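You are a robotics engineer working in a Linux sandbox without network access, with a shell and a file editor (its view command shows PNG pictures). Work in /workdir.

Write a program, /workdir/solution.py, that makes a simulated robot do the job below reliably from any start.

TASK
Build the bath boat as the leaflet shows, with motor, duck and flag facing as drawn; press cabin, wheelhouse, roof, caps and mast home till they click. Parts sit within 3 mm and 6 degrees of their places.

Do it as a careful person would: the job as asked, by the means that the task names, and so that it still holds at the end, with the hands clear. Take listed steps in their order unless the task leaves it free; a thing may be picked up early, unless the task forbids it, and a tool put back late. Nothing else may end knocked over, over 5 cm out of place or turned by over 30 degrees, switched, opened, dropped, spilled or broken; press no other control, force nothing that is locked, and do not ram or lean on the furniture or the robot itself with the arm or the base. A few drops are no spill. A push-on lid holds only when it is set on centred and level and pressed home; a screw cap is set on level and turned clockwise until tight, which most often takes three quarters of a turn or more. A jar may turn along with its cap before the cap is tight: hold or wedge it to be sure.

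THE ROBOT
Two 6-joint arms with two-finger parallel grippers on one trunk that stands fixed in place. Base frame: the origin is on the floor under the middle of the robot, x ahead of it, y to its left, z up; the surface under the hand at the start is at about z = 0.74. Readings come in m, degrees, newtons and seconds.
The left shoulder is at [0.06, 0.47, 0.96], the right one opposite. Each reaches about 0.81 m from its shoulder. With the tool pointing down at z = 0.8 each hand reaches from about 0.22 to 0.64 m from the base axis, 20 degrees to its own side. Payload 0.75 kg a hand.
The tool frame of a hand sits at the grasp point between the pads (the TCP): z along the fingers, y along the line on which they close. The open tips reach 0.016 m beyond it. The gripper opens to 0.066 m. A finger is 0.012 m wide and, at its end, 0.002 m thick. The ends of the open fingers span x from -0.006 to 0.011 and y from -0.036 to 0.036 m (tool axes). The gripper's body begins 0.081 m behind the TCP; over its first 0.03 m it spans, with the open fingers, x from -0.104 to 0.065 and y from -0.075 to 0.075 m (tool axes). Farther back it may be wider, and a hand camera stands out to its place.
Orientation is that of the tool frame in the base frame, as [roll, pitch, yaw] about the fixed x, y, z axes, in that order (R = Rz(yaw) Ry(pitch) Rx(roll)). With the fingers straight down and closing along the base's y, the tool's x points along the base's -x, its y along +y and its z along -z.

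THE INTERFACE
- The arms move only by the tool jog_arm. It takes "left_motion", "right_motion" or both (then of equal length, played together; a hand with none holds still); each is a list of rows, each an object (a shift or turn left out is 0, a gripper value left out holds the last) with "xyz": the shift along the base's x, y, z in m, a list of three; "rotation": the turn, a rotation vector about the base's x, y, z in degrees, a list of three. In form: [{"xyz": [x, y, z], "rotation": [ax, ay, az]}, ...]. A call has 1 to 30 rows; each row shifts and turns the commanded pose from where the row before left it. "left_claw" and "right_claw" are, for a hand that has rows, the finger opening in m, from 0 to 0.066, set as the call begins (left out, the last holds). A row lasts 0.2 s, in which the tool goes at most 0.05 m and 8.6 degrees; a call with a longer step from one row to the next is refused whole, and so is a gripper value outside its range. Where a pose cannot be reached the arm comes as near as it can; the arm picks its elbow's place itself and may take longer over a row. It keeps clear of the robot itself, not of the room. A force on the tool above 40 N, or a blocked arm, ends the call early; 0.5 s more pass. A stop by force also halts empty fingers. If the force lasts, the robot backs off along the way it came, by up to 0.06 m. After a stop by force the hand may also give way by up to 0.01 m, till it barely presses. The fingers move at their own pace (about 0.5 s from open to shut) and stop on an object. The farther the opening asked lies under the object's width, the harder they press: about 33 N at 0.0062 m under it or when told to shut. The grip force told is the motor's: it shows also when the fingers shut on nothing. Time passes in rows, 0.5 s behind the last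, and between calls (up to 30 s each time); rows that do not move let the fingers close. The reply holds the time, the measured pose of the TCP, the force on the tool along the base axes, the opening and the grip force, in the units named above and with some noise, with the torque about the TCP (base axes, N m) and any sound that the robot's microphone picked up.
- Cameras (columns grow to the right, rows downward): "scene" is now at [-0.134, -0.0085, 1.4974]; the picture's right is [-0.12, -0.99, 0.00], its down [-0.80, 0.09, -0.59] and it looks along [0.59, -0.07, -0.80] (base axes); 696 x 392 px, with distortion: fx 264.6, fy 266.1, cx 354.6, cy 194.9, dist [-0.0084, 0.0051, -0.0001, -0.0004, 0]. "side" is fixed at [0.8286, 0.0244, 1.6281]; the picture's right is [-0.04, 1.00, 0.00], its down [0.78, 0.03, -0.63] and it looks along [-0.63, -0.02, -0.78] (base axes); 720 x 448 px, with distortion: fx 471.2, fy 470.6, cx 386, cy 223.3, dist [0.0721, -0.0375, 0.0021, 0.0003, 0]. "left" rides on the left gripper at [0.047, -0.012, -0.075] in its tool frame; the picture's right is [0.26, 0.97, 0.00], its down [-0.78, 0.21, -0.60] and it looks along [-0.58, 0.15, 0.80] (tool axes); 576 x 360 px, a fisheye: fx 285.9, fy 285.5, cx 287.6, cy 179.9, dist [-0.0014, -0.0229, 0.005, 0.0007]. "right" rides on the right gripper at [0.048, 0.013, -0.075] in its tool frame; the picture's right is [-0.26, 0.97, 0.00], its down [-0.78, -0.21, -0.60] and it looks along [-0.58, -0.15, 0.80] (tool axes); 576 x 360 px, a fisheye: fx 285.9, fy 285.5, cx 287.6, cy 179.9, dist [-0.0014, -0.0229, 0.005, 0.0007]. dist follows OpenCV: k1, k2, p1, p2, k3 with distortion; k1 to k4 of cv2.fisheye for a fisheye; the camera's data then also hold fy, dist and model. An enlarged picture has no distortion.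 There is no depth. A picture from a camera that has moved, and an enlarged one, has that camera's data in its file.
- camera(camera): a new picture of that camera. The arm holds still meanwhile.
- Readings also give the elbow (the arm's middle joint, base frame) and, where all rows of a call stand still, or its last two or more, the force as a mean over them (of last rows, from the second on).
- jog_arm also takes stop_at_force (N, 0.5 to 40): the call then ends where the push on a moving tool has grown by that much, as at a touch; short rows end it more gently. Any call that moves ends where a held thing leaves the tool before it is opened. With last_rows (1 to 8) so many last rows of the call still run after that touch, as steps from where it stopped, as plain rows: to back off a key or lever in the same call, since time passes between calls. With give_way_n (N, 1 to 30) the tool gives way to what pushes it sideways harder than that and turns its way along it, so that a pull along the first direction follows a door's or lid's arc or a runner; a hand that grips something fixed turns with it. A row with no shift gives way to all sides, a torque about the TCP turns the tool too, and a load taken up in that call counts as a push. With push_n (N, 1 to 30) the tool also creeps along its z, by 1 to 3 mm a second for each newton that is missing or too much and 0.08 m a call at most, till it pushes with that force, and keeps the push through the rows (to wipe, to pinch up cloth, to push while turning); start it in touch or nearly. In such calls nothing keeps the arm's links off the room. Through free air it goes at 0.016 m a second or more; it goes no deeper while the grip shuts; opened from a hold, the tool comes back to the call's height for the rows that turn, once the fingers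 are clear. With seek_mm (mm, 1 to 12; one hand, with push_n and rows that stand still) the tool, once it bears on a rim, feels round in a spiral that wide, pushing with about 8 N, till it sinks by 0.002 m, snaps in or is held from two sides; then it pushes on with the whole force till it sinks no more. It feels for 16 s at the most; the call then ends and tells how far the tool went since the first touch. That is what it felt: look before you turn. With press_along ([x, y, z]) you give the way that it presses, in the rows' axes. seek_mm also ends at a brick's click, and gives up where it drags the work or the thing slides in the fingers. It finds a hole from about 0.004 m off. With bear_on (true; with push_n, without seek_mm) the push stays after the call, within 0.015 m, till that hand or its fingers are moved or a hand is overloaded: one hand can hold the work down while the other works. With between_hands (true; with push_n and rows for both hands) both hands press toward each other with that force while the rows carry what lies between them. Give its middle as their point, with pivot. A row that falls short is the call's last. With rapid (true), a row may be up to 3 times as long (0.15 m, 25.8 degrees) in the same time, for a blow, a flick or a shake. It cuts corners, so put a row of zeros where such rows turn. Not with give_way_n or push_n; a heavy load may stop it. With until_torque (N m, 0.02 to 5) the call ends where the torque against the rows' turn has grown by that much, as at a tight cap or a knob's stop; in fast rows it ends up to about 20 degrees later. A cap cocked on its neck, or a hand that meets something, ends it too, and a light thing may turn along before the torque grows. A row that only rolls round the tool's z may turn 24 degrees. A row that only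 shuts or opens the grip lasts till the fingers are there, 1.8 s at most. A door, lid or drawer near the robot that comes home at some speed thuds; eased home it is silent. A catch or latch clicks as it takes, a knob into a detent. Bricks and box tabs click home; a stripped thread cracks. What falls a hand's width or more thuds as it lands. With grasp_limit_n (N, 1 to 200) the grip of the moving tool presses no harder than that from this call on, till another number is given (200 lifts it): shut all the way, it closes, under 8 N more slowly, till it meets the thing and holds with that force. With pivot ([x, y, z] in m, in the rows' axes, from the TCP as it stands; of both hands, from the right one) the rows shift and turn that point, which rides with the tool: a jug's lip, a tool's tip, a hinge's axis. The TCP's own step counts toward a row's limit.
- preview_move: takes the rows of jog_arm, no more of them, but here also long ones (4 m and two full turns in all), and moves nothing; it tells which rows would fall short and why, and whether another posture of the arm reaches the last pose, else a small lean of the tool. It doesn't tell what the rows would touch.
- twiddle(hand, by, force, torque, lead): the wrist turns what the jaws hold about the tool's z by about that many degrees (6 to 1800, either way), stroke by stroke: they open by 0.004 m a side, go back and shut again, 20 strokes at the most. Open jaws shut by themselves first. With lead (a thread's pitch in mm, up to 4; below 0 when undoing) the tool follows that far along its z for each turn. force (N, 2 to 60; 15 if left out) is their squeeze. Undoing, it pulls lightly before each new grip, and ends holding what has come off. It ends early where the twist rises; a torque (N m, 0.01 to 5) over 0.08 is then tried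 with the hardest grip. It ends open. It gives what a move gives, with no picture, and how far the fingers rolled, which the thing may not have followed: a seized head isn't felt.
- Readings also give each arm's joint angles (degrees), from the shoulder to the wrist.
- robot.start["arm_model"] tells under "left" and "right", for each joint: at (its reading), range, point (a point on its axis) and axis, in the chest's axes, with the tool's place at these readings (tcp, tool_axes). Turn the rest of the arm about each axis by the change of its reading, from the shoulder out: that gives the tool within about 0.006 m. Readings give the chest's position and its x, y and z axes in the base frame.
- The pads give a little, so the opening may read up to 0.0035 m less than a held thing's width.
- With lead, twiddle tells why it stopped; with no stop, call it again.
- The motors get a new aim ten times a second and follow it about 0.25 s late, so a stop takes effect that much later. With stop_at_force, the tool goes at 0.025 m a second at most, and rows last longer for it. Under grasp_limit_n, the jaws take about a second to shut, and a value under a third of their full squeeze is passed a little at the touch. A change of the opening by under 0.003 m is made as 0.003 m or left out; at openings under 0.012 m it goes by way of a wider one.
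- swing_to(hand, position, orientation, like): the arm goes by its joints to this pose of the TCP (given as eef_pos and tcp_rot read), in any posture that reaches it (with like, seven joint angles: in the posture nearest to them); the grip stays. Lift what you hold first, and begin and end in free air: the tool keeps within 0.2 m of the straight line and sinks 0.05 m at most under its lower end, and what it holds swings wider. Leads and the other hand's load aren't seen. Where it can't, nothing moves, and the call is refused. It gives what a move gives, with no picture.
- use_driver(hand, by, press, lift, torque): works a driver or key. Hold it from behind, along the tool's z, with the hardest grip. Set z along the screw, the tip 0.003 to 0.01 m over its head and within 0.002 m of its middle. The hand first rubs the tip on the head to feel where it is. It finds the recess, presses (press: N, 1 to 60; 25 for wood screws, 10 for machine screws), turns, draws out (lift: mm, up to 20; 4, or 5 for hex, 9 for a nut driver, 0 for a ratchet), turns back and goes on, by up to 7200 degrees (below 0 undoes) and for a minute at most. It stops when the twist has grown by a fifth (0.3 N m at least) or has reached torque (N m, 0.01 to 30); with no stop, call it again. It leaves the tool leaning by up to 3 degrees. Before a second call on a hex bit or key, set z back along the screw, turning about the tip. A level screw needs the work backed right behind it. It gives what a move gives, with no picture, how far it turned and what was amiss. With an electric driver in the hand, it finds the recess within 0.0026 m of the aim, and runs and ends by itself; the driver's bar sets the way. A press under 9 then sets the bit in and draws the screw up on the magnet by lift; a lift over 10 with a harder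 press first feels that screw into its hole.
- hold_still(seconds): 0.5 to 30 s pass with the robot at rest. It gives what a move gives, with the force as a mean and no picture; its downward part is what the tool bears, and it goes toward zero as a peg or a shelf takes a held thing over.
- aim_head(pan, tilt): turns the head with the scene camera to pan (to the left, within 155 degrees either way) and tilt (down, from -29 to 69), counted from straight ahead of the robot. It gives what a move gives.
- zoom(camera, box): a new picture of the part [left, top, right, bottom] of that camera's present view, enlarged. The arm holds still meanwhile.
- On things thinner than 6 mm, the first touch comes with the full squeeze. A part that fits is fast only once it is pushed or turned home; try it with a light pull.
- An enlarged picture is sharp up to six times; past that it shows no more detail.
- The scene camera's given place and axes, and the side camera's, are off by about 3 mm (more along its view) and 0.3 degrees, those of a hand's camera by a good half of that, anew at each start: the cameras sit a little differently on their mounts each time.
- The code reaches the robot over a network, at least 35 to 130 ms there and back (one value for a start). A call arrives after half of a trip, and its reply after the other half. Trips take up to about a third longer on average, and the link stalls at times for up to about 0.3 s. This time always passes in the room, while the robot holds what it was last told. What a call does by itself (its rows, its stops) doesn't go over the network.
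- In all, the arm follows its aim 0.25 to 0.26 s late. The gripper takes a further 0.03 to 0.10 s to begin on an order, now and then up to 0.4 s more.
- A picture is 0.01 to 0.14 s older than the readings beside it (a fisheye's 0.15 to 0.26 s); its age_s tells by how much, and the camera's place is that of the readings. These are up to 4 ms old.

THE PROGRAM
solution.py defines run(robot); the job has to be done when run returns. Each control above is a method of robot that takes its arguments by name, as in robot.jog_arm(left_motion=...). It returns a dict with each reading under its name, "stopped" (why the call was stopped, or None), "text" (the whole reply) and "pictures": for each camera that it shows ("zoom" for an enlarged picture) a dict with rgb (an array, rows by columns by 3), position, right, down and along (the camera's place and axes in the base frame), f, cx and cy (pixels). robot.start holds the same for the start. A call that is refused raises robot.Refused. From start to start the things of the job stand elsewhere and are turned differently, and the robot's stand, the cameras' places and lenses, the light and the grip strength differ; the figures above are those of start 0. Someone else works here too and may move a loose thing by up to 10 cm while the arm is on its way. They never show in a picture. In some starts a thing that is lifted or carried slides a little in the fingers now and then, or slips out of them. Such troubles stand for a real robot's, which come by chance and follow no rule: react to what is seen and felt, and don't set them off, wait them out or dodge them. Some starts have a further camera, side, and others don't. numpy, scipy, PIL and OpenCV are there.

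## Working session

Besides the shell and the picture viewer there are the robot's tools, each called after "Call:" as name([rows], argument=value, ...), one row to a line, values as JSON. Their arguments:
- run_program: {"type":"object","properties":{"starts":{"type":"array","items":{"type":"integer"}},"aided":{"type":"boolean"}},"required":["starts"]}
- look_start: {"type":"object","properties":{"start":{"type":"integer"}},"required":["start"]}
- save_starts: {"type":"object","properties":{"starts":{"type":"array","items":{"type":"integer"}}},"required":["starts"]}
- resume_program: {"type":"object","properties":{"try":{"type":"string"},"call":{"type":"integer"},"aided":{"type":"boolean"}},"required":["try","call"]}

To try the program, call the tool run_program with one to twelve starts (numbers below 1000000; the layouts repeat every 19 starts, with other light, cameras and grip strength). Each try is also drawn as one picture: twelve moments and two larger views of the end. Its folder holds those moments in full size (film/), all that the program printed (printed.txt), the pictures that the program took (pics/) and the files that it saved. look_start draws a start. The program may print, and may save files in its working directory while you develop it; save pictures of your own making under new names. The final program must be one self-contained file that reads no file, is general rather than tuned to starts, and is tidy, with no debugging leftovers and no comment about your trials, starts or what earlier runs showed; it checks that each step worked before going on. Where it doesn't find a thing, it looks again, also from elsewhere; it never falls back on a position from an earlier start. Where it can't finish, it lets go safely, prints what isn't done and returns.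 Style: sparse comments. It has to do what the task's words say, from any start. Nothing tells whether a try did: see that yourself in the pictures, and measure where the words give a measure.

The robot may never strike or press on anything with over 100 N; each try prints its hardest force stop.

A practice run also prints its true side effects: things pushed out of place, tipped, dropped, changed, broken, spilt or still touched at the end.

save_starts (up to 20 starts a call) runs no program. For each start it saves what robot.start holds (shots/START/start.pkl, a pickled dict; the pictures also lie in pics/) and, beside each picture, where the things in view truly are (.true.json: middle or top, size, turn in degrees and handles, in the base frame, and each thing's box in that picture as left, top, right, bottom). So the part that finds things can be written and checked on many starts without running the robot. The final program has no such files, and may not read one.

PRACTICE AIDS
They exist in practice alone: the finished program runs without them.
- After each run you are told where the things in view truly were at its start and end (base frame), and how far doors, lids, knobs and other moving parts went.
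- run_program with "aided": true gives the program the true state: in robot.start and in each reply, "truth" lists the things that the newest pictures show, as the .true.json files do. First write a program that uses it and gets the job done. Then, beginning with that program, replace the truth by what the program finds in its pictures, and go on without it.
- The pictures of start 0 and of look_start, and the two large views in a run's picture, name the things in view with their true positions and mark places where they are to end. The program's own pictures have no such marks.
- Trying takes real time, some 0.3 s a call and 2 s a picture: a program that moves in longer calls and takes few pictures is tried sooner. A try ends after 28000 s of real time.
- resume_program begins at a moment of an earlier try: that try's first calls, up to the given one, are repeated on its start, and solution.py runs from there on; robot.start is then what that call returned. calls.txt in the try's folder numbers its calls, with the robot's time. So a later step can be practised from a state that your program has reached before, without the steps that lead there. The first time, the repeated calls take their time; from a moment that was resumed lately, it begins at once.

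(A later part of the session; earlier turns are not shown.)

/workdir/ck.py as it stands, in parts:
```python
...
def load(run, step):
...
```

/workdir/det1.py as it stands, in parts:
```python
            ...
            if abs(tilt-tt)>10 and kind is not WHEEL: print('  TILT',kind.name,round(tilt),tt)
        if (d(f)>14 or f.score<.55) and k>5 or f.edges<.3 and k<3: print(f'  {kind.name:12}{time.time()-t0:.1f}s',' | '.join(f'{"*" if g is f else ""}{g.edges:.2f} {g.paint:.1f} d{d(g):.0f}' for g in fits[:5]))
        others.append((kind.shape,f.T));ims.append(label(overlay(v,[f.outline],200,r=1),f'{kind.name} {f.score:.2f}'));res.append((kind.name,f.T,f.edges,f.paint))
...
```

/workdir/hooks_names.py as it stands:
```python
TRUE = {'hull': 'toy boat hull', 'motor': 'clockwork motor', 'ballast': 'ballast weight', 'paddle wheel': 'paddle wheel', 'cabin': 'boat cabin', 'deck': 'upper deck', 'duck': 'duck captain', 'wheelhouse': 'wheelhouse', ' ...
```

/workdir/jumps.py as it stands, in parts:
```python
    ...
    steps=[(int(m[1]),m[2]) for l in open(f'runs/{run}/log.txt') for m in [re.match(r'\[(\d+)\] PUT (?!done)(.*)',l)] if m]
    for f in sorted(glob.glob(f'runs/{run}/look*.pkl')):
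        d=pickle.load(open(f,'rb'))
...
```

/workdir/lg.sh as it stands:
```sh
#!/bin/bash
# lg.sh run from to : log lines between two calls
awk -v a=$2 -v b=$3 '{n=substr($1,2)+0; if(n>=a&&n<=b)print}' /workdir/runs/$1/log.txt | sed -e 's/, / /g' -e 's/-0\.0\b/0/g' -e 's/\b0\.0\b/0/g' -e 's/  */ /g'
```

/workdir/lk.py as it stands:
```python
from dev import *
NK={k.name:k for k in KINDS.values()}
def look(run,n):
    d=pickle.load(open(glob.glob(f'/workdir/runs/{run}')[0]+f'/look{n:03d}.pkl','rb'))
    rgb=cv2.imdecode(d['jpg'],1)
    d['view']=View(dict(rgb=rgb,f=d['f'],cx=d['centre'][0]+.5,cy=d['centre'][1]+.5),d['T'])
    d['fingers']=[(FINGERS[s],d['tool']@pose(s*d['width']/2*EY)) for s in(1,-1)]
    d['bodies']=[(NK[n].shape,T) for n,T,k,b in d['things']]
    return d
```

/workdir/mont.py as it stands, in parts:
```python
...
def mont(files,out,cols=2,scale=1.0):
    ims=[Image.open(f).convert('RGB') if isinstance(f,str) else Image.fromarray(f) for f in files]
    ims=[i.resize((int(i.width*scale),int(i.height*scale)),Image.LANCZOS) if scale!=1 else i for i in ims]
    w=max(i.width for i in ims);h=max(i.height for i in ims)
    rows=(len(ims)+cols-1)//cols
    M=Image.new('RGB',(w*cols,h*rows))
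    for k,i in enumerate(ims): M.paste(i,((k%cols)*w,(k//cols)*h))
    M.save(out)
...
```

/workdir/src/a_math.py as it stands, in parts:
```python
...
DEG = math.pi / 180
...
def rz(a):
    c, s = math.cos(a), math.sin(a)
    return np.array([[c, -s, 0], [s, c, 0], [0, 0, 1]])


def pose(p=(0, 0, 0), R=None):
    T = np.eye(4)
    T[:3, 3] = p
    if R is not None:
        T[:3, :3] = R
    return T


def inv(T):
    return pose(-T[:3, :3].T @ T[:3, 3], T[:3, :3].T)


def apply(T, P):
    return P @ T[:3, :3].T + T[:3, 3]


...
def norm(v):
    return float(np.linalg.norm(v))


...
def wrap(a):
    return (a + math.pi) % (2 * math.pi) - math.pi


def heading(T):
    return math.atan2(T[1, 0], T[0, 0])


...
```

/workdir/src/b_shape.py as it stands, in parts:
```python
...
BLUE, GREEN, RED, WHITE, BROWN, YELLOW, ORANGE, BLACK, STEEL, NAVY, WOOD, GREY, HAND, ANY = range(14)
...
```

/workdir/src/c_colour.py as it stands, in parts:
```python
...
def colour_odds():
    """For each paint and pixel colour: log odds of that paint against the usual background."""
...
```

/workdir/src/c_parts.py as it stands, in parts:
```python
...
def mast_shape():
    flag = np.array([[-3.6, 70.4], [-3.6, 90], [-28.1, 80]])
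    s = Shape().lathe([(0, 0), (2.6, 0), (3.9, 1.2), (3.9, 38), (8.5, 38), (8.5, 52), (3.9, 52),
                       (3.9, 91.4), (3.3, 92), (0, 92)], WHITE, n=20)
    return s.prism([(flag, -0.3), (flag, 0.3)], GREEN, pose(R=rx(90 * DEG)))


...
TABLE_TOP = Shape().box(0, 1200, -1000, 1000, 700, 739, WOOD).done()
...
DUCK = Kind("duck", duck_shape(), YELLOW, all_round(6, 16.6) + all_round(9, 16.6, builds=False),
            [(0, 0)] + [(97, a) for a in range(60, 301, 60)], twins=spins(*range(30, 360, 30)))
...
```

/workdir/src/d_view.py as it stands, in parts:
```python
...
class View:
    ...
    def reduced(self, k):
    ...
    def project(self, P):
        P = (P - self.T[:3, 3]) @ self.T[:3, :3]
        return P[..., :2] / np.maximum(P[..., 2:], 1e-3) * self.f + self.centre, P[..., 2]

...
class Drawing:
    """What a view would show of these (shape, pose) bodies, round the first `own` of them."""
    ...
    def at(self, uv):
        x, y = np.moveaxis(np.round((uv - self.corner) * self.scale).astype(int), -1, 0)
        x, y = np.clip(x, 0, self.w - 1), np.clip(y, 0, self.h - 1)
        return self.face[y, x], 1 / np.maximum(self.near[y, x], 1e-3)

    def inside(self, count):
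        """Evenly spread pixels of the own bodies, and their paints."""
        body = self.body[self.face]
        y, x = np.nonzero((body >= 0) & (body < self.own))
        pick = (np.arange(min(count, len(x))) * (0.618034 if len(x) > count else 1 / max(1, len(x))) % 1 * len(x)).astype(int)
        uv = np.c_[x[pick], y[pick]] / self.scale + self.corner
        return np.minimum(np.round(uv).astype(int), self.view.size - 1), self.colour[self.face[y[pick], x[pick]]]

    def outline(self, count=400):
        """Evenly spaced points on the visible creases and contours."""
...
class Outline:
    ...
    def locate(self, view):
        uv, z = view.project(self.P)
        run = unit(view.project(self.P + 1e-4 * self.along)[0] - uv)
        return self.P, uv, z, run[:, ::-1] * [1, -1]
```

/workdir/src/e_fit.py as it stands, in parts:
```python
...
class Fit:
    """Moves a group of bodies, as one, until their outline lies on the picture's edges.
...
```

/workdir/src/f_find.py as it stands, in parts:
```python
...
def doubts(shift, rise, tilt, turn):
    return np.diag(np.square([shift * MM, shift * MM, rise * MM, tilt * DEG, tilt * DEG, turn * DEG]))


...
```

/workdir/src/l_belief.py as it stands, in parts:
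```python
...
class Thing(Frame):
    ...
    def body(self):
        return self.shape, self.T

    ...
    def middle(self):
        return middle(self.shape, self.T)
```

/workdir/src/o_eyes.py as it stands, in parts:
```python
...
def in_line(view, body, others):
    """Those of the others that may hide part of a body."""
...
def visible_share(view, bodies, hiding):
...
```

View /tmp/m.png

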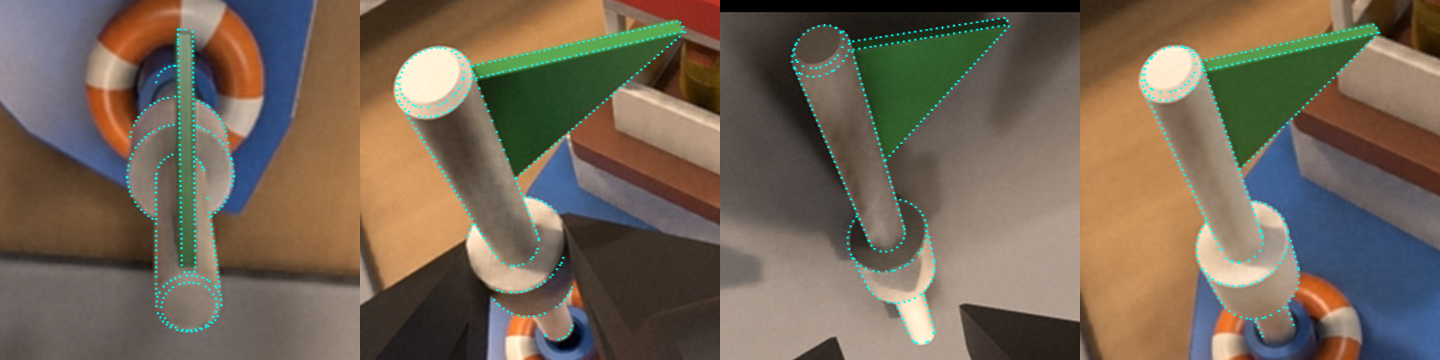

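```bash
cd /workdir; export OMP_NUM_THREADS=1 OPENBLAS_NUM_THREADS=1
sed -i 's/\[(flag, -0.3), (flag, 0.3)\]/[(flag, -0.85), (flag, 0.85)]/' src/c_parts.py
cat > t.py <<'E'
from lk import *
import re
def facing(view, kind, T, others, paint):
    small = view.reduced(view.f * kind.shape.high[0] * 0 + view.f * 0.0115 / view.project(middle(kind.shape, T))[1] / 28)
    grain, bins, odds = small.grain(), small.bins(), colour_odds()
    out=[]
    for a in range(0,360,5):
        drawing = Drawing(small, [(kind.shape, T @ pose(R=rz(a*DEG)))] + others, 1, 150)
        o = drawing.outline(400)
        _, uv, _, across = o.locate(small)
        on = (o.colours == paint).any(1)
        x,y = np.round(uv).astype(int).T
        e = (grain[y,x] * (across[:, 0] - 1j * across[:, 1]) ** 2).real
        spots, paints = drawing.inside(9999); k=paints==paint
        b=bins[spots[k,1],spots[k,0]]
        out.append([(e[on]-0.3).sum()/len(e), (odds[paint,b]-np.maximum(odds[kind.paint,b],0)).sum()/len(paints), on.mean()])
    return np.array(out)
rows=[]
for run in ('017_start3','017_start7','017_start12','017_start0','016_start10','016_start7','016_start3'):
    for f in sorted(glob.glob(f'runs/{run}/look*.pkl')):
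        d=pickle.load(open(f,'rb')); i=[t[0] for t in d['things']].index('duck'); n,T,k,b=d['things'][i]
        tr=[u for u in d['truth'] or [] if u['name']=='duck captain']
        if k and tr and norm(T[:3,3]-d['T'][:3,3])<0.3 and not b and tr[0]['tilt']<5:
            d=look(run,int(f[-7:-4])); v=d['view']
            if visible_share(v,[d['bodies'][i]],d['fingers'])>0.6:
                oth=in_line(v,d['bodies'][i],[b for k,(b,t) in enumerate(zip(d['bodies'],d['things'])) if k!=i and t[2]]+d['fingers'])
                fit=Fit(v,[(DUCK.shape,T)],doubts(1,1,1,1),oth,6)
                if fit.edges<0.3: continue
                T=fit.T@pose(R=rz(tr[0]['yaw']*DEG-heading(fit.T)))
                t0=time.time(); o=facing(v,DUCK,T,oth,ORANGE)
                cam=apply(inv(T),v.T[:3,3]); rows.append(o)
                def best(s): j=s.argmax(); far=np.abs(wrap((np.arange(72)-j)*5*DEG))>25*DEG; return f'{(j*5+180)%360-180:5d} {s[j]:.3f}/{s[far].max():.3f}'
                print(run[1:],f[-7:-4],f'd{norm(cam)*1000:.0f} az{math.atan2(cam[1],cam[0])/DEG:5.0f}','E',best(o[:,0]),'P',best(o[:,1]),'S',best(o[:,0]+0.3*o[:,1]),f'{time.time()-t0:.1f}s')
E
python t.py
```

```text
17_start3 002 d281 az   93 E  -110 0.000/0.000 P     0 0.057/0.000 S     0 0.014/0.000 0.1s
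17_start3 004 d230 az -112 E  -110 0.013/0.008 P   -10 -0.001/-0.059 S   -10 -0.000/-0.021 0.2s
17_start3 035 d152 az -155 E    65 0.020/0.000 P     0 0.000/0.000 S     0 0.000/0.000 0.1s
17_start3 045 d182 az   65 E  -115 0.009/0.000 P     0 0.001/0.000 S     0 0.000/0.000 0.2s
17_start3 046 d162 az   65 E  -115 0.009/0.000 P     0 0.001/0.000 S     0 0.000/0.000 0.2s
17_start3 056 d232 az    4 E     0 0.004/0.000 P     0 0.125/0.000 S     0 0.041/0.000 0.2s
17_start3 057 d221 az    3 E    -5 0.006/0.000 P     0 0.083/0.000 S    -5 0.030/0.000 0.2s
17_start3 061 d182 az  174 E     0 0.000/-0.003 P     0 0.000/-0.033 S     0 0.000/-0.018 0.2s
17_start3 062 d165 az  175 E    45 0.000/0.000 P     0 0.000/-0.028 S     0 0.000/-0.009 0.2s
17_start3 074 d292 az   93 E   -55 0.002/0.000 P     5 0.051/0.000 S   -95 0.000/-0.008 0.1s
17_start3 076 d230 az -110 E    20 0.012/0.012 P     0 0.031/-0.054 S     5 0.017/-0.014 0.2s
17_start3 083 d139 az  169 E     0 0.016/-0.011 P     0 -0.059/-0.195 S     0 -0.002/-0.073 0.2s
17_start3 084 d142 az  180 E     0 0.028/-0.019 P     0 -0.004/-0.214 S     0 0.027/-0.086 0.2s
17_start3 085 d124 az -180 E     0 0.002/-0.012 P     0 -0.054/-0.182 S     0 -0.014/-0.067 0.2s
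17_start3 086 d104 az -179 E    85 0.024/0.017 P    75 -0.010/-0.031 S    85 0.018/0.001 0.3s
17_start3 087 d104 az -179 E    85 0.026/0.019 P    75 0.003/-0.027 S    85 0.025/0.006 0.3s
17_start3 088 d104 az -179 E    75 0.027/0.004 P    70 -0.006/-0.027 S    75 0.025/-0.013 0.3s
17_start3 096 d281 az  158 E   165 0.035/0.027 P     0 0.000/0.000 S     0 0.000/0.000 0.2s
17_start7 005 d264 az  -96 E  -115 0.010/0.000 P    85 -0.033/-0.073 S    80 -0.012/-0.030 0.1s
17_start7 021 d202 az    4 E     0 0.005/0.001 P     0 0.114/0.000 S     0 0.039/0.000 0.2s
17_start7 022 d188 az    3 E     0 0.011/0.010 P     0 0.120/0.000 S     0 0.047/0.000 0.2s
17_start7 047 d220 az  148 E   -50 0.000/0.000 P   -45 0.000/-0.004 S   -45 0.000/-0.001 0.2s
17_start7 048 d209 az  147 E   -50 0.000/0.000 P   -45 0.000/-0.004 S   -45 0.000/-0.001 0.2s
17_start7 074 d143 az -143 E     0 0.031/-0.009 P     0 -0.019/-0.168 S     0 0.025/-0.060 0.2s
17_start7 075 d143 az   55 E     0 0.005/0.002 P     0 0.099/-0.181 S     0 0.035/-0.061 0.2s
17_start7 076 d126 az   62 E    65 0.009/0.006 P     0 0.018/-0.111 S     5 0.011/-0.039 0.2s
17_start7 077 d104 az   62 E   -35 0.025/0.024 P     0 0.105/-0.048 S   -10 0.030/-0.010 0.3s
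17_start7 078 d104 az   62 E   -50 0.026/0.012 P     0 0.122/-0.035 S    -5 0.031/0.006 0.3s
17_start7 079 d104 az   62 E   -50 0.026/0.010 P     0 0.117/-0.032 S    -5 0.029/0.009 0.3s
17_start12 004 d230 az  127 E     0 0.052/-0.003 P     0 0.122/-0.304 S     0 0.089/-0.118 0.2s
17_start12 005 d256 az  -11 E     0 0.031/0.000 P     0 0.156/0.000 S     0 0.077/0.000 0.1s
17_start12 024 d145 az  -84 E     0 0.073/0.001 P     0 0.179/-0.330 S     0 0.126/-0.132 0.2s
17_start12 025 d128 az -100 E     0 0.050/0.008 P     0 0.162/-0.350 S     0 0.099/-0.131 0.2s
17_start12 052 d195 az -141 E    15 0.001/0.000 P    25 0.000/-0.002 S    25 0.000/-0.000 0.2s
17_start12 053 d183 az -141 E    60 0.002/0.001 P    25 0.000/-0.002 S    25 0.000/-0.001 0.2s
17_start12 058 d141 az  164 E     0 0.026/-0.004 P     0 -0.034/-0.198 S     0 0.016/-0.079 0.2s
17_start12 059 d122 az  163 E     5 0.014/-0.005 P    -5 -0.095/-0.157 S     5 -0.021/-0.048 0.2s
17_start12 060 d102 az  164 E    35 0.029/0.018 P   -15 -0.011/-0.060 S    35 0.003/-0.000 0.3s
17_start12 061 d102 az  164 E   -70 0.022/0.019 P   -15 -0.011/-0.053 S    65 -0.003/-0.003 0.4s
17_start12 062 d102 az  163 E    65 0.016/0.013 P   -15 -0.011/-0.051 S    65 -0.002/-0.006 0.4s
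17_start0 002 d242 az -161 E     0 0.018/0.009 P     5 -0.110/-0.199 S     0 -0.016/-0.065 0.2s
17_start0 036 d213 az   92 E     0 0.019/0.008 P     0 0.030/0.000 S     0 0.028/0.000 0.2s
17_start0 037 d201 az   91 E     0 0.025/0.005 P   -10 0.065/0.002 S     0 0.038/0.009 0.2s
17_start0 038 d215 az   92 E     0 0.020/0.007 P     0 0.030/0.000 S     0 0.029/0.000 0.2s
17_start0 050 d207 az   32 E     0 0.006/0.003 P     5 0.059/0.000 S     0 0.023/0.000 0.2s
17_start0 051 d199 az   32 E  -170 0.002/0.001 P     5 0.068/0.000 S     0 0.018/0.000 0.2s
17_start0 063 d214 az   80 E     0 0.011/0.001 P  -115 0.000/-0.001 S     0 0.008/0.000 0.2s
17_start0 064 d199 az   80 E     5 0.029/0.002 P     0 0.002/0.000 S     5 0.026/0.000 0.2s
17_start0 073 d285 az   37 E  -105 0.004/0.002 P     5 0.037/0.000 S  -125 0.001/0.000 0.1s
17_start0 075 d188 az   72 E     0 0.027/0.000 P     0 0.048/0.000 S     0 0.042/0.000 0.2s
17_start0 078 d159 az   32 E     0 0.023/0.003 P     0 0.096/-0.012 S     0 0.052/-0.007 0.2s
17_start0 079 d141 az   32 E     0 0.029/0.000 P     5 0.100/0.000 S     0 0.058/0.000 0.2s
17_start0 084 d145 az  116 E     0 0.036/-0.005 P     0 -0.118/-0.167 S     0 0.001/-0.056 0.2s
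17_start0 085 d127 az  121 E     0 0.032/0.003 P   -60 -0.109/-0.114 S     0 -0.003/-0.030 0.2s
17_start0 086 d104 az  155 E    25 0.032/0.029 P   -30 -0.027/-0.062 S    60 0.000/-0.003 0.3s
16_start10 001 d280 az   88 E     0 0.033/-0.002 P     0 0.103/-0.117 S     0 0.063/-0.049 0.2s
16_start10 002 d287 az -106 E    -5 0.011/0.000 P     0 0.018/0.000 S     0 0.013/0.000 0.2s
16_start10 022 d188 az  -91 E     0 0.045/-0.001 P     0 0.127/-0.172 S     0 0.083/-0.053 0.2s
16_start10 023 d183 az -102 E     0 0.042/0.003 P     0 0.125/-0.230 S     0 0.079/-0.073 0.2s
16_start10 024 d166 az -102 E     0 0.047/-0.001 P     0 0.113/-0.186 S     0 0.081/-0.057 0.2s
16_start10 032 d192 az  -88 E     0 0.000/0.000 P     0 0.000/0.000 S     0 0.000/0.000 0.2s
16_start10 033 d204 az  -88 E     0 0.040/0.003 P     0 0.031/0.000 S     0 0.050/0.000 0.2s
16_start7 005 d266 az  -95 E  -115 -0.002/-0.002 P    80 -0.036/-0.049 S    85 -0.016/-0.024 0.1s
16_start7 018 d178 az  -28 E     0 0.014/0.000 P    -5 0.025/0.000 S     0 0.021/0.000 0.2s
16_start7 019 d164 az  -28 E     0 0.005/0.003 P    -5 0.062/0.000 S     0 0.022/0.000 0.2s
16_start7 058 d236 az  162 E   -40 0.005/0.003 P   -30 0.000/-0.006 S   -30 0.000/-0.002 0.2s
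16_start7 059 d224 az  162 E    10 0.003/0.002 P   -30 0.000/-0.003 S   -30 0.000/-0.001 0.2s
16_start3 002 d283 az   93 E  -105 0.000/0.000 P     0 0.057/0.000 S     0 0.011/0.000 0.1s
16_start3 004 d230 az -112 E  -110 0.035/0.012 P     0 0.000/-0.000 S     0 0.000/-0.000 0.2s
16_start3 026 d153 az -141 E     0 0.047/-0.002 P     0 0.100/-0.153 S     0 0.077/-0.072 0.2s
16_start3 027 d132 az -141 E     0 0.022/0.001 P     0 0.094/-0.064 S     0 0.050/-0.039 0.2s
16_start3 035 d176 az   64 E  -125 0.015/0.000 P     0 0.000/0.000 S     0 0.000/0.000 0.2s
16_start3 036 d160 az   64 E  -125 0.009/0.000 P     0 0.000/0.000 S     0 0.000/0.000 0.2s
16_start3 047 d227 az    3 E     0 0.005/0.000 P     0 0.119/0.000 S     0 0.040/0.000 0.2s
16_start3 048 d219 az    2 E     0 0.027/0.000 P     0 0.113/0.000 S     0 0.061/0.000 0.2s
16_start3 053 d180 az  176 E    45 0.005/0.000 P     0 0.000/-0.041 S     0 0.000/-0.019 0.2s
16_start3 054 d169 az  174 E   -30 0.001/0.000 P     0 0.000/-0.025 S     0 0.000/-0.006 0.2s
```

```bash
cd /workdir; ./lg.sh 017_start3 70 96 | grep -v "fit .* ok\|TEXT" | cut -c1-130 | grep -v "LOOK" | head -60
```

```text
[70] l go p[0.4733 0.054 0.7848] off [-0.5 1.2 -8.5] [0.8 0.6 0.2] F [1 -1 -7] w19.2 q +-0+++
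[70] miss [0.5 -1.2 8.6] [-1.1 -0.8 -0.2] 
[70] PUT hull
[71] l go p[0.4736 0.0503 0.8174] off [0.2 -3.6 -1.1] [-0.2 -0.1 -0.3] F [0 0 -7] w19.2 q [-47 53 53 4 67 -31]
[72] l go p[0.305 -0.0005 0.8232] off [1.5 2.1 4.8] [0.4 -0.6 0.1] F [7 -15 -5] w19.2 q [-66 42 73 9 62 -67]
[73] l go p[0.304 -0.0044 0.8116] off [0.5 -1.8 8.2] [-0.9 -0.4 0.4] F [1 -2 2] w19.2 q [-66 43 74 9 59 -67]
[74] fit hull BAD e0.28 p1.7 n300 m2 [-0.4 -0.6 0.8] [-0.1 -0.4 -0.1]
[75] fit hull BAD e0.28 p1.7 n299 m0 [-0.4 -0.6 0.8] [-0.2 -0.4 -0.1]
[75] in hand [-1.6 0 -0.3] [0 -0.6 0]
[76] l go p[0.3025 -0.001 0.7913] off [-0.1 0.1 -2.2] [0 0.1 -0.1] F [-1 2 2] w19.2 q +++--+
[76] miss [0.2 0 2.2] [-0.4 -0.2 0] h 17.8
[77] l go p[0.3019 0.0001 0.7865] off [0 -0.5 1.0] [0.3 0.1 -0.2] F [2 -3 2] w19.2 q ++++--
[77] miss [0.1 0.3 -1.0] [-0.3 -0.2 0.2] h 13.0
[78] fit hull BAD e0.22 p1.6 n300 m0 [-0.2 -0.1 0] [0.2 -0.5 -0.4]
[79] = hull at [0.3027 -0.0043 0.7799] yaw -90.2 tilt 15.3 sd [0.3 0.3 0.4] [0.3 0.3 0.2] true [0.299 -0.004 0.776] -90.0 1
[79] in hand [-10.2 -1.9 -3.4] [0.1 -16.1 0.1]
[79] TROUBLE the hull has slid in the fingers
[80] l go p[0.3016 0.0015 0.7887] off [-0.2 1.1 -2.6] [0.1 -0.1 0] F [-4 9 -1] w19.2 q ++--++
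[80] miss [0.2 -1.0 4.0] [-0.7 -0.2 -0.2] h 19.6
[81] l go p[0.302 0 0.803] off [0.2 -0.4 -3.8] [0.2 0.1 0.4] F [4 -9 -6] w19.2 q +---++
[81] miss [-0.2 0.5 3.8] [-0.3 -0.1 -0.4] h 33.9
[81] PUT hull
[82] l go p[0.3012 -0.0004 0.8135] off [-0.8 -0.4 -1.4] [0.2 -0.1 -0.1] F [1 -1 -7] w19.2 q [-66 43 73 9 62 -67]
[83] l go p[0.3026 -0.0023 0.8208] off [-0.9 -1.5 5.9] [-0.8 -0.4 -0.2] F [-8 13 0] w19.2 q [-61 46 65 -7 71 -55]
[84] l go p[0.3054 -0.0028 0.8036] off [1.9 -2.0 3.7] [-0.8 -0.4 -0.1] F [-1 2 2] w19.2 q [-60 48 65 -7 70 -54]
[85] fit hull BAD e0.24 p1.9 n272 m0 [0 0.2 0] [-0.1 -0.2 0]
[86] fit hull BAD e0.27 p1.9 n289 m3 [-3.3 2.0 0] [-1.8 12.6 -0.2]
[86] in hand [-10.2 -1.9 -3.4] [0.1 -16.1 0.1]
[87] l go p[0.3027 0.0011 0.7884] off [-0.1 0.3 -1.5] [0 0.2 0] F [-6 9 1] w19.2 q 0+---+
[87] miss [0.2 -0.3 1.5] [-0.5 -0.7 0] h 18.5
[88] l go p[0.302 0.0015 0.7842] off [-0.3 -0.5 2.3] [-0.3 -0.1 0] F [-5 8 2] w19.2 q 0+-0-+
[88] miss [0.3 0.7 -2.3] [-0.5 -0.8 0] h 14.3
[89] fit hull BAD e0.17 p1.7 n299 m4 [-4.0 1.2 -1.9] [0.2 14.6 0.1]
[90] fit hull BAD e0.17 p1.7 n291 m2 [-4.0 1.3 -2.1] [0.3 14.5 0.1]
[90] in hand [-10.2 -1.9 -3.4] [0.1 -16.1 0.1]
[91] l go p[0.3027 -0.0009 0.7802] off [0.5 -2.4 7.3] [-0.7 -0.1 -0.1] F [-1 1 10] w19.2 T q 0+-+--
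[91] miss [-0.7 2.7 -7.3] [0.1 -0.6 0.1] h 10.3
[92] l go p[0.3021 -0.0016 0.7778] off [-0.5 -0.4 5.0] [0 0.3 0.1] F [-5 8 9] w19.2 T q -+0+--
[92] miss [0.6 0.4 -4.9] [-0.1 -0.4 -0.1] h 7.9
[93] l go p[0.3023 -0.0023 0.7773] off [0.2 -0.5 4.5] [-0.3 0.1 0.1] F [1 -2 9] w19.2 T q -+0+--
[93] miss [-0.2 0.6 -4.5] [0.1 -0.2 -0.1] h 7.5
[94] l go p[0.3005 0 0.7784] off [-1.9 2.4 -3.7] [0.6 0.3 0] F [-5 9 1] w19.2 q 0+-++-
[94] miss [1.8 -2.3 4.9] [-1.1 -0.6 0.1] h 8.5
[95] l go p[0.3011 0.0003 0.7864] off [-1.2 2.6 -5.9] [0.8 0.4 0] F [8 -14 -6] w19.2 q 0--++-
[95] miss [1.2 -2.6 5.9] [-1.1 -0.4 0.1] h 16.5
[95] TROUBLE the hull does not go in
[96] l go p[0.3008 0.0013 0.7899] off [-0.3 1.0 -2.5] [0.3 0.2 0.2] F [0 -1 -7] w19.2 q ---++-
[96] miss [0.4 -1.0 2.5] [-0.2 -0.2 -0.2] h 20.0
```

```bash
cd /workdir; ./lg.sh 017_start3 174 200 | grep -v "TEXT\|miss" | grep -v "fit [^pb].* ok" | cut -c1-130 | head -40; echo; ./lg.sh 016_start7 112 139 | grep -v "TEXT\|miss\|fit .* ok" | cut -c1-130 | head -40
```

```text
[174] l go p[0.2996 0.0245 0.7994] off [0.1 -0.6 0.8] [0 0.1 -0.1] F [-3 7 3] w22.9 T q -+0+--
[174] ENGAGED aside [0. 0. 0.]
[175] l go p[0.3004 0.023 0.791] off [0.8 -1.3 0.9] [-0.5 -0.3 -0.1] F [1 -2 4] w22.9 T q -+-++-
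[176] l go p[0.3005 0.0231 0.7879] off [0 0.2 0.7] [0 0 -0.1] F [-6 11 3] w22.9 T q -+-0+-
[176] RELEASE at 0.8
[177] l grip 34.0 -> 33.8 F [-6 11 2] 0.2
[178] l go p[0.2996 0.0238 0.7917] off [-0.9 0.5 -2.1] [-0.1 0.1 0.1] F [-4 8 1] w33.8 q -+-++-
[179] l go p[0.3001 0.0222 0.8159] off [0.1 -1.3 -1.6] [0.2 0.1 -0.1] F [4 -7 -5] w33.8 q 0-0+++
[180] l grip 66.0 -> 65.8 F [1 -2 -5] 0
[180] PUT done snapped False
[180] LOOK 34 l ['motor' 'hull' 'hull']
[181] = hull at [0.3 -0.0014 0.7628] yaw -90.1 tilt 0.1 sd [0.3 0.3 0.3] [0.1 0.1 0.2] true [0.299 -0.003 0.763] -90.0 0
[181] = motor at [0.3 0.0292 0.7701] yaw -90.0 tilt 0.3 sd [0.3 0.3 0.5] [0.6 0.7 0.5] true [0.299 0.027 0.77] -90.0 0
[181] SITS motor True [0.1 0 0.1] [-0.1 -0.2 0.1]
[181] STEP 1 ballast call 181
[181] PLAN ballast left final True cost 0.8 lean 1->0 w22 goal [0.3 -0.019 0.754] t 0
[181] PICK ballast
[182] l go p[0.2979 0.0258 0.8355] off [-0.6 1.1 -1.5] [0.2 0.1 0] F [0 0 -6] w65.8 q [-62 39 75 1 67 31]
[183] l go p[0.4059 0.3332 0.8442] off [4.5 0.1 7.1] [0.6 -1.6 -0.3] F [9 -4 -3] w65.8 q [-22 15 115 -1 49 -69]
[184] l go p[0.4026 0.3334 0.8229] off [1.2 0.2 0.9] [0.3 -0.1 0.3] F [2 -1 4] w65.8 q [-21 18 115 -2 47 -69]
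[184] LOOK 35 l ['ballast']
[185] fit duck BAD e0.28 p0.6 n300 m2 [-0.1 -0.1 1.8] [0.4 0.2 -0.6]
[185] fit ballast ok e0.59 p1.5 n300 m2 [0.3 -0.6 1.1] [0.2 0 0]
[185] = ballast at [0.3958 0.3312 0.7631] yaw 6.4 tilt 0.5 sd [0.3 0.3 0.5] [0.3 0.3 0.2] true [0.394 0.329 0.763] -93.0 0
[186] l go p[0.401 0.3329 0.8151] off [-0.2 -0.2 1.1] [0 -0.2 0.2] F [2 -1 4] w65.8 q +++--+
[187] l grip 32.0 -> 32.0 F [0 0 3] 0
[188] l go p[0.3989 0.3339 0.8041] off [-1.4 0.4 0.1] [0.1 0.2 -0.1] F [2 -1 4] w32.0 q +++---
[188] LOOK 36 l ['ballast']
[189] fit duck BAD e0.27 p0.6 n300 m2 [-0.6 0.1 1.3] [0.4 0.1 1.9]
[189] fit ballast ok e0.52 p1.1 n300 m5 [-0.2 -0.6 0.2] [-0.7 0.6 0]
[189] = ballast at [0.3957 0.3311 0.7631] yaw 6.4 tilt 0.8 sd [0.2 0.3 0.4] [0.3 0.3 0.2] true [0.394 0.329 0.763] -93.0 0
[190] l go p[0.3991 0.3342 0.7956] off [-0.4 0.5 -0.4] [0.2 -0.1 -0.1] F [2 -1 4] w32.0 q +++--+
[191] l go p[0.3989 0.3341 0.7872] off [0.1 0.1 0.1] [0 -0.3 -0.1] F [2 -1 4] w32.0 q +++--0
[192] l go p[0.3971 0.3336 0.7809] off [-1.3 -0.7 -1.1] [-0.1 0.3 -0.2] F [-1 0 4] w32.0 q +++--0
[193] l go p[0.3996 0.3341 0.7819] off [1.1 -0.1 0.2] [-0.1 0.1 0.3] F [-7 2 2] w32.0 q 0+-++-
[194] l grip 0 -> 20.8 F [-5 3 2] 28.9
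[195] l go p[0.3991 0.3354 0.7837] off [-0.8 0.6 -1.8] [0 -0.2 0] F [-7 3 0] w20.8 q ++--++
[196] l go p[0.4027 0.3339 0.8014] off [2.8 -1.0 -0.5] [0 0.1 -0.1] F [2 -1 -7] w20.8 q 0-0-++
[196] PUT ballast
[197] l go p[0.4021 0.334 0.8471] off [-0.6 0.1 -1.8] [0.1 0 -0.2] F [0 0 -7] w20.8 q [-21 15 113 -2 53 -68]

[112] l go p[0.4277 0.1365 0.7718] off [-2.0 1.4 -2.4] [0.1 0.4 -0.2] F [2 -2 3] w30.8 q 0++++-
[113] l go p[0.4305 0.1351 0.7726] off [0.9 -0.1 0.8] [0.2 -0.2 0.2] F [-3 3 -1] w30.8 q 00-0-0
[113] LOOK 21 l ['motor']
[114] = motor at [0.4292 0.1397 0.7606] yaw 0.1 tilt 90.2 sd [0.2 0.3 0.5] [0.4 0.5 0.4] true [0.43 0.14 0.761] 0 90
[114] in hand [1.2 0.4 -0.2] [-0.1 0.4 -0.4]
[115] l go p[0.4289 0.1359 0.7656] off [-0.8 1.0 -1.5] [0 0.3 0.4] F [-5 5 3] w30.8 q ++--0+
[116] l go p[0.4288 0.1362 0.7659] off [-1.0 1.2 -1.3] [0.2 0.1 -0.2] F [-6 5 -2] w30.8 q 00--+0
[117] l go p[0.4276 0.1372 0.7634] off [-2.0 2.0 -0.9] [0.2 0.2 0] F [7 -6 3] w30.8 T q 000-0-
[117] RELEASE at -0.8
[118] l grip 42.0 -> 41.8 F [1 -1 0] 0
[119] l go p[0.4273 0.1381 0.7722] off [-0.3 1.1 0.4] [0.3 0.1 -0.1] F [5 -5 -6] w41.8 q 0-0+00
[120] l go p[0.4264 0.1372 0.7916] off [-1.2 0.1 -2.2] [0.1 0.4 0.2] F [2 -2 -6] w41.8 q 0-00++
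[121] l grip 66.0 -> 65.8 F [-2 2 0] 0
[121] PUT done clicked False
[121] LOOK 22 l ['motor' 'hull']
[122] = hull at [0.3005 0.002 0.763] yaw -59.8 tilt 0.1 sd [0.5 0.6 0.4] [0.1 0.2 0.2] true [0.3 0.003 0.763] -60.0 0
[122] = motor at [0.4278 0.1438 0.752] yaw 0.1 tilt 90.0 sd [0.3 0.3 0.5] [0.3 0.3 0.5] true [0.427 0.142 0.752] 0 90
[122] PLAN motor left final False cost 5.6 lean 40->50 w32 goal [0.43 0.14 0.74] t 0
[122] PICK motor
[123] l go p[0.4281 0.138 0.8327] off [1.9 -0.4 0.9] [0 -0.2 0] F [-1 2 -6] w65.8 q [-42 37 79 0 65 49]
[124] l go p[0.4226 0.1554 0.8305] off [-5.1 3.0 -1.5] [2.9 -0.3 0.9] F [10 -6 -5] w65.8 q [-29 28 105 -54 41 -78]
[125] l go p[0.4287 0.1535 0.797] off [1.0 0.8 0.2] [0 -0.4 0.6] F [-8 4 4] w65.8 q [-27 34 105 -63 40 -66]
[125] LOOK 23 l ['motor']
[126] = motor at [0.4287 0.1436 0.752] yaw 0 tilt 90.0 sd [0.3 0.3 0.5] [0.3 0.3 0.3] true [0.427 0.142 0.752] 0 90
[127] l go p[0.4287 0.1517 0.7915] off [0.1 -0.7 -0.4] [0 -0.1 0] F [-9 4 4] w65.8 q ++--++
[128] l grip 42.0 -> 41.8 F [-9 4 4] 0.2
[129] l go p[0.4274 0.1528 0.7772] off [-1.3 0.4 -1.6] [0.3 0.4 -0.1] F [-5 3 4] w41.8 q ++0--+
[129] LOOK 24 l ['motor']
[130] = motor at [0.4286 0.1416 0.7519] yaw -0.2 tilt 90.4 sd [0.3 0.3 0.4] [0.3 0.4 0.5] true [0.427 0.142 0.752] 0 90
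[131] TROUBLE out of reach
[132] l go p[0.2307 0.2356 0.8391] off [-0.1 0.1 0.3] [-0.1 -0.1 0] F [7 -3 -9] w41.8 q [-15 24 148 -89 69 -46]
[133] l go p[0.2317 0.2348 0.8505] off [1.0 -0.7 5.5] [-0.5 -0.3 0.3] F [3 0 -9] w41.8 q 00++0+
[134] l go p[0.2311 0.2354 0.8604] off [0.4 -0.2 1.2] [-0.3 -0.8 -0.2] F [6 -2 -9] w41.8 q 0-++--
[134] PLAN motor left final False cost 7.9 lean 0->0 w32 goal [0.372 0.304 0.76] t 237.9
[134] PICK motor
[135] l go p[0.2352 0.2343 0.9017] off [4.1 -1.1 1.3] [-0.2 -0.5 0.1] F [-2 1 -7] w41.8 q [-15 8 149 -83 70 -62]
[136] l go p[0.4297 0.1345 0.8932] off [1.0 2.1 -7.0] [2.0 1.2 -0.6] F [-11 11 -1] w41.8 q [-43 35 70 2 79 49]
[137] l go p[0.4271 0.1345 0.8014] off [-1.6 2.1 0] [0.2 0 0] F [3 -2 3] w41.8 q [-43 41 79 1 62 48]
[138] l grip 66.0 -> 65.8 F [0 0 0] 0
[138] LOOK 25 l ['motor']
```

```bash
cd /workdir; grep -h -B3 -A3 "pop" runs/017_start*/log.txt | cut -c1-170; grep -h -B2 "out of reach, app" runs/017_start0/log.txt | cut -c1-250; ./lg.sh 017_start0 593 596 | grep " go "; grep -h "stopped in row" runs/017_start0/log.txt | cut -c1-600;  ./lg.sh 017_start0 462 472 | grep "press\|go" | cut -c1-150; cat plan1.py | head -60
```

```text
[537]   press 10 [7.2, 11.2, 7.9] h 0.8 ([-0.9, -1.5, 0.8], [-1.5, 1.3, 0.2]) w38.8 
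[538]   press 16 [4.4, 6.8, 14.0] h 0.7 ([-1.0, -1.6, 0.7], [-1.5, 1.3, 0.2]) w38.8 
[539]   press 21 [1.2, 1.1, 18.0] h 0.6 ([-1.1, -1.7, 0.6], [-1.5, 1.3, 0.2]) w38.8 
[540]    TEXT None ['heard: snap, pop']
[540]   press 26 [5.1, 8.4, 25.8] h -0.7 ([-1.1, -2.1, -0.7], [-1.4, 1.2, 0.3]) w38.8 CLICK
[541]    TEXT None ['heard: snap']
[541]   press 3 [-5.3, -8.2, 1.8] h -0.6 ([-1.5, -3.4, -0.6], [-1.0, 0.9, 0.3]) w38.8 CLICK
[594]    TEXT None ['stops so far: 1, the hardest at 40 N']
[594]   l go p[0.2901, -0.0455, 0.9642] off [2.4, -5.3, 5.9] [-0.6, -0.4, 0.4] F [-4, 8, 0] w15.8  q [-66, 58, 14, 3, 110, 6]
[595]    TEXT None ['left hand out of reach, approached as far as the arm can: row 1 (row 1: the arm is stretched; short by 0.016 m and 1.0 degrees)', 'stops so far: 1, the hardest at 40 N']
[594] l go p[0.2901 -0.0455 0.9642] off [2.4 -5.3 5.9] [-0.6 -0.4 0.4] F [-4 8 0] w15.8 q [-66 58 14 3 110 6]
[469]    TEXT stopped in row 5 (left hand): the force on the tool passed its limit at 40 N (the readings are from after the stop); the commanded pose is now the measured one ['stops so far: 1, the hardest at 40 N', 'stopped in row 5 (left hand): the force on the tool passed its limit at 40 N (the readings are from after the stop); the commanded pose is now the measured one']
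[469] TROUBLE stopped in row 5 (left hand): the force on the tool passed its limit at 40 N (the readings are from after the stop); the commanded pose is now the measured one
[463] press 10 [1.8 -3.9 8.0] h 1.7 ([-12.7 8.7 1.7] [-0.3 -0.3 -0.5]) w54.8 
[464] press 16 [1.6 -3.9 16.0] h 0.8 ([-12.7 9.6 0.8] [-0.4 -0.4 -0.5]) w54.8 
[465] press 21 [5.6 -10.8 23.9] h 0.7 ([-12.6 9.7 0.7] [-0.3 -0.3 -0.5]) w54.8 
[466] press 26 [1.5 -4.7 21.3] h 0.8 ([-12.6 9.8 0.8] [-0.3 -0.4 -0.5]) w54.8 
[467] press 30 [5.9 -12.7 34.5] h 0.7 ([-12.6 9.8 0.7] [-0.3 -0.3 -0.5]) w54.8 
[468] press 33 [-3.0 4.7 27.1] h 0.8 ([-12.7 9.8 0.8] [-0.3 -0.4 -0.5]) w54.8 
[470] l go p[0.2706 0.0047 0.7968] off [0 0 0.1] [0 0 0] F [1 -2 1] w54.8 q [-66 45 73 2 65 -159]
[471] l go p[0.2702 0.0067 0.7974] off [-0.3 2.0 -5.3] [0.7 0.2 -0.1] F [1 -2 -5] w54.8 q 0-0-+-
[472] l go p[0.2702 0.0066 0.8144] off [-0.3 1.9 -2.3] [0.5 0.1 -0.1] F [2 -3 -6] w54.8 q 0-0-+-
[472] PLAN cabin left final True cost 0.1 lean 0->0 w56 goal [0.284 -0.009 0.77] hold t 833.6
from dev import *
class FA:
    def __init__(s,h,st,B):
        s.name=h;s.side=1 if h=='left' else -1;s.kin=Kinematics(st['arm_model'][h],st['chest position']);s.tool=Tool(B,s.kin)
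NK={k.name:k for k in KINDS.values()};NK.update({'leaflet':LEAFLET,'cable tray':TRAY})
def snap(kind,T,bodies):
    down=-T[2,:3];best=min([d for d in np.vstack([np.eye(3),-np.eye(3)])]+([unit(down*[1,1,0])] if kind.rolls else []),key=lambda d:angle(d,down))
    if angle(best,down)<10*DEG and kind not in(MAST,): T=T@about(kind.shape.middle/MM,align(best,down))
    P=apply(T,kind.shape.convex);return shifted(T,EZ*(ground(P,bodies,-.003)-P[:,2]).max())
def load(s):
    res=pickle.load(open(f'/tmp/d{s}.pkl','rb'))
    things=[[BOARDS[k-1] if k in(1,2) else NK[r[0]],r[1]] for k,r in enumerate(res)]
    for t in things:
        t[1]=snap(t[0],t[1],[(k.shape,T) for k,T in things[1:3]+things[4:6]] if t[0].grips else [])
    return things
WHY=[]
def why(arms,kind,T0,R,tag):
    G=grasps_of(kind);T=T0@G.T;ok=(T[:,2,2]<-np.cos(62*DEG))&(np.abs(T[:,2,1])<np.sin(28*DEG))
    T,w,pl=T[ok],G.width[ok],G.play[ok];txt=''
    wide=(w/2+pl)[:,None,None]
    a=R.clearance(np.concatenate([placed(T,TIPS[0],TIPS[1]*x) for x in(wide,w[:,None,None]/2)],1),2)[0]>.0008
    b=R.clearance(placed(T,SHANKS[0],SHANKS[1]*wide),4)[0]>.001
    c=R.clearance(placed(T,housing_points(1)),10)[0]>.002
    p=[np.isfinite(posture_cost(arm.tool,T)) for arm in arms]
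    txt=f'n{len(T)} t{a.sum()} s{b.sum()} h{c.sum()} all{(a&b&c).sum()} ik{[int(x.sum()) for x in p]} {[int((x&a&b&c).sum()) for x in p]}'
    H=Relief(R.bodies+[(kind.shape,T0)]).maps[0];m=middle(kind.shape,T0);x,y=((m[:2]-R.CORNER)/MM).astype(int)
    im=cv2.applyColorMap(np.clip((H[max(0,y-200):y+200,max(0,x-200):x+200]-TABLE)*3000,0,255).astype(np.uint8),cv2.COLORMAP_TURBO)[...,::-1]
    im=cv2.resize(np.ascontiguousarray(im.transpose(1,0,2)[::-1,::-1]),(400,400))
    im=label(im,f'{tag} {np.round(m[:2],2)}');cv2.putText(im,txt,(3,390),0,0.42,(255,255,255),1);WHY.append(im);Image.fromarray(im).save(f'/tmp/why_{tag.replace(" ","_")}.png')
if __name__=='__main__':
  st=pickle.load(open('shots/0/start.pkl','rb'));B=Belief();arms=[FA(h,st,B) for h in('left','right')]
  t0=time.time()
  for k in NK.values():
    if k.grips: grasps_of(k)
  0 and print([(k.name,len(grasps_of(k).T)) for k in NK.values() if k.grips],round(time.time()-t0,1))
  for s in map(int,sys.argv[1:]):
    things=load(s);t0=time.time()
    corners=np.vstack([apply(T,k.shape.convex)[:,:2] for k,T in things[1:3]]);D=Delaunay(corners)
    inside=lambda P:D.find_simplex(P[...,:2])>=0
    rel=lambda t:Relief([(STAND,np.eye(4))]+[(k.shape,T) for k,T in (u for u in things if u is not t)])
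    hull=things[0];R=rel(hull)
    P,c,stay=berths(arms,hull[1],things,R,inside)
    out=[]
    if stay[0]: out.append(f'stay {c[0]:.1f}')
    else:
        m=plan(arms,HULL,hull[1],P[~stay],R,goal_costs=c[~stay])
        if m is None: out.append('HULL FAILS');why(arms,HULL,hull[1],R,f'{s} hull')
        else: out.append(f'{m.arm.name[0]} {np.round(m.goal[:2,3],3)} {heading(m.goal)/DEG:.0f} c{m.cost:.1f}/{c[0]:.1f}');hull[1]=m.goal
    built=[]
    for seat in STEPS:
        goal=hull[1]@on_hull(seat);kind=seat.kind
        t=[u for u in things if u[0] is kind and not any(u is b for b in built)][0];R=rel(t);txt=kind.name[:6]
        for _ in range(4):
            goals=[goal@F for F in kind.fits]
            m=plan(arms,kind,t[1],goals,R,entry=seat.entry,seated=True)
            if m is None or m.cost>EXTRA_MOVE+.5:
                downs=[] if kind is MAST else [kind.rests[0]];now=levelled(kind,-t[1][2,:3])
                if abs(now[2])<.5: downs.append(now)
                stops=[resting(kind.shape,d,a*DEG,p) for p in free_spots(arms,R,inside,min(kind.shape.radius,.05)) for a in range(0,360,30) for d in downs]
                if kind is MAST: stops+=[goal@pose(R=rz(a*DEG)) for a in range(15,360,15)]
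```

```bash
cd /workdir; export OMP_NUM_THREADS=1 OPENBLAS_NUM_THREADS=1
cat > t.py <<'E'
from lk import *
ims=[]
for run,n in (('017_start12',22),('017_start7',97),('017_start0',86),('017_start3',141)):
    d=look(run,n); v=d['view']
    D=Drawing(v,[(TABLE_TOP,pose(v.T[:3,3]-[.6,0,1.0]))]+d['fingers'],3,400)
    uv=np.dstack(np.meshgrid(np.arange(v.size[0]),np.arange(v.size[1])))
    m=D.body[D.at(uv)[0]]>0
    im=(255*(v.rgb/255)**0.6).astype(np.uint8); im[m,2]=im[m,2]//2+100
    ims.append(cv2.resize(im,(360,360)))
mont(ims,'/tmp/m.png',4)
E
python t.py
```

```text
(no output)
```

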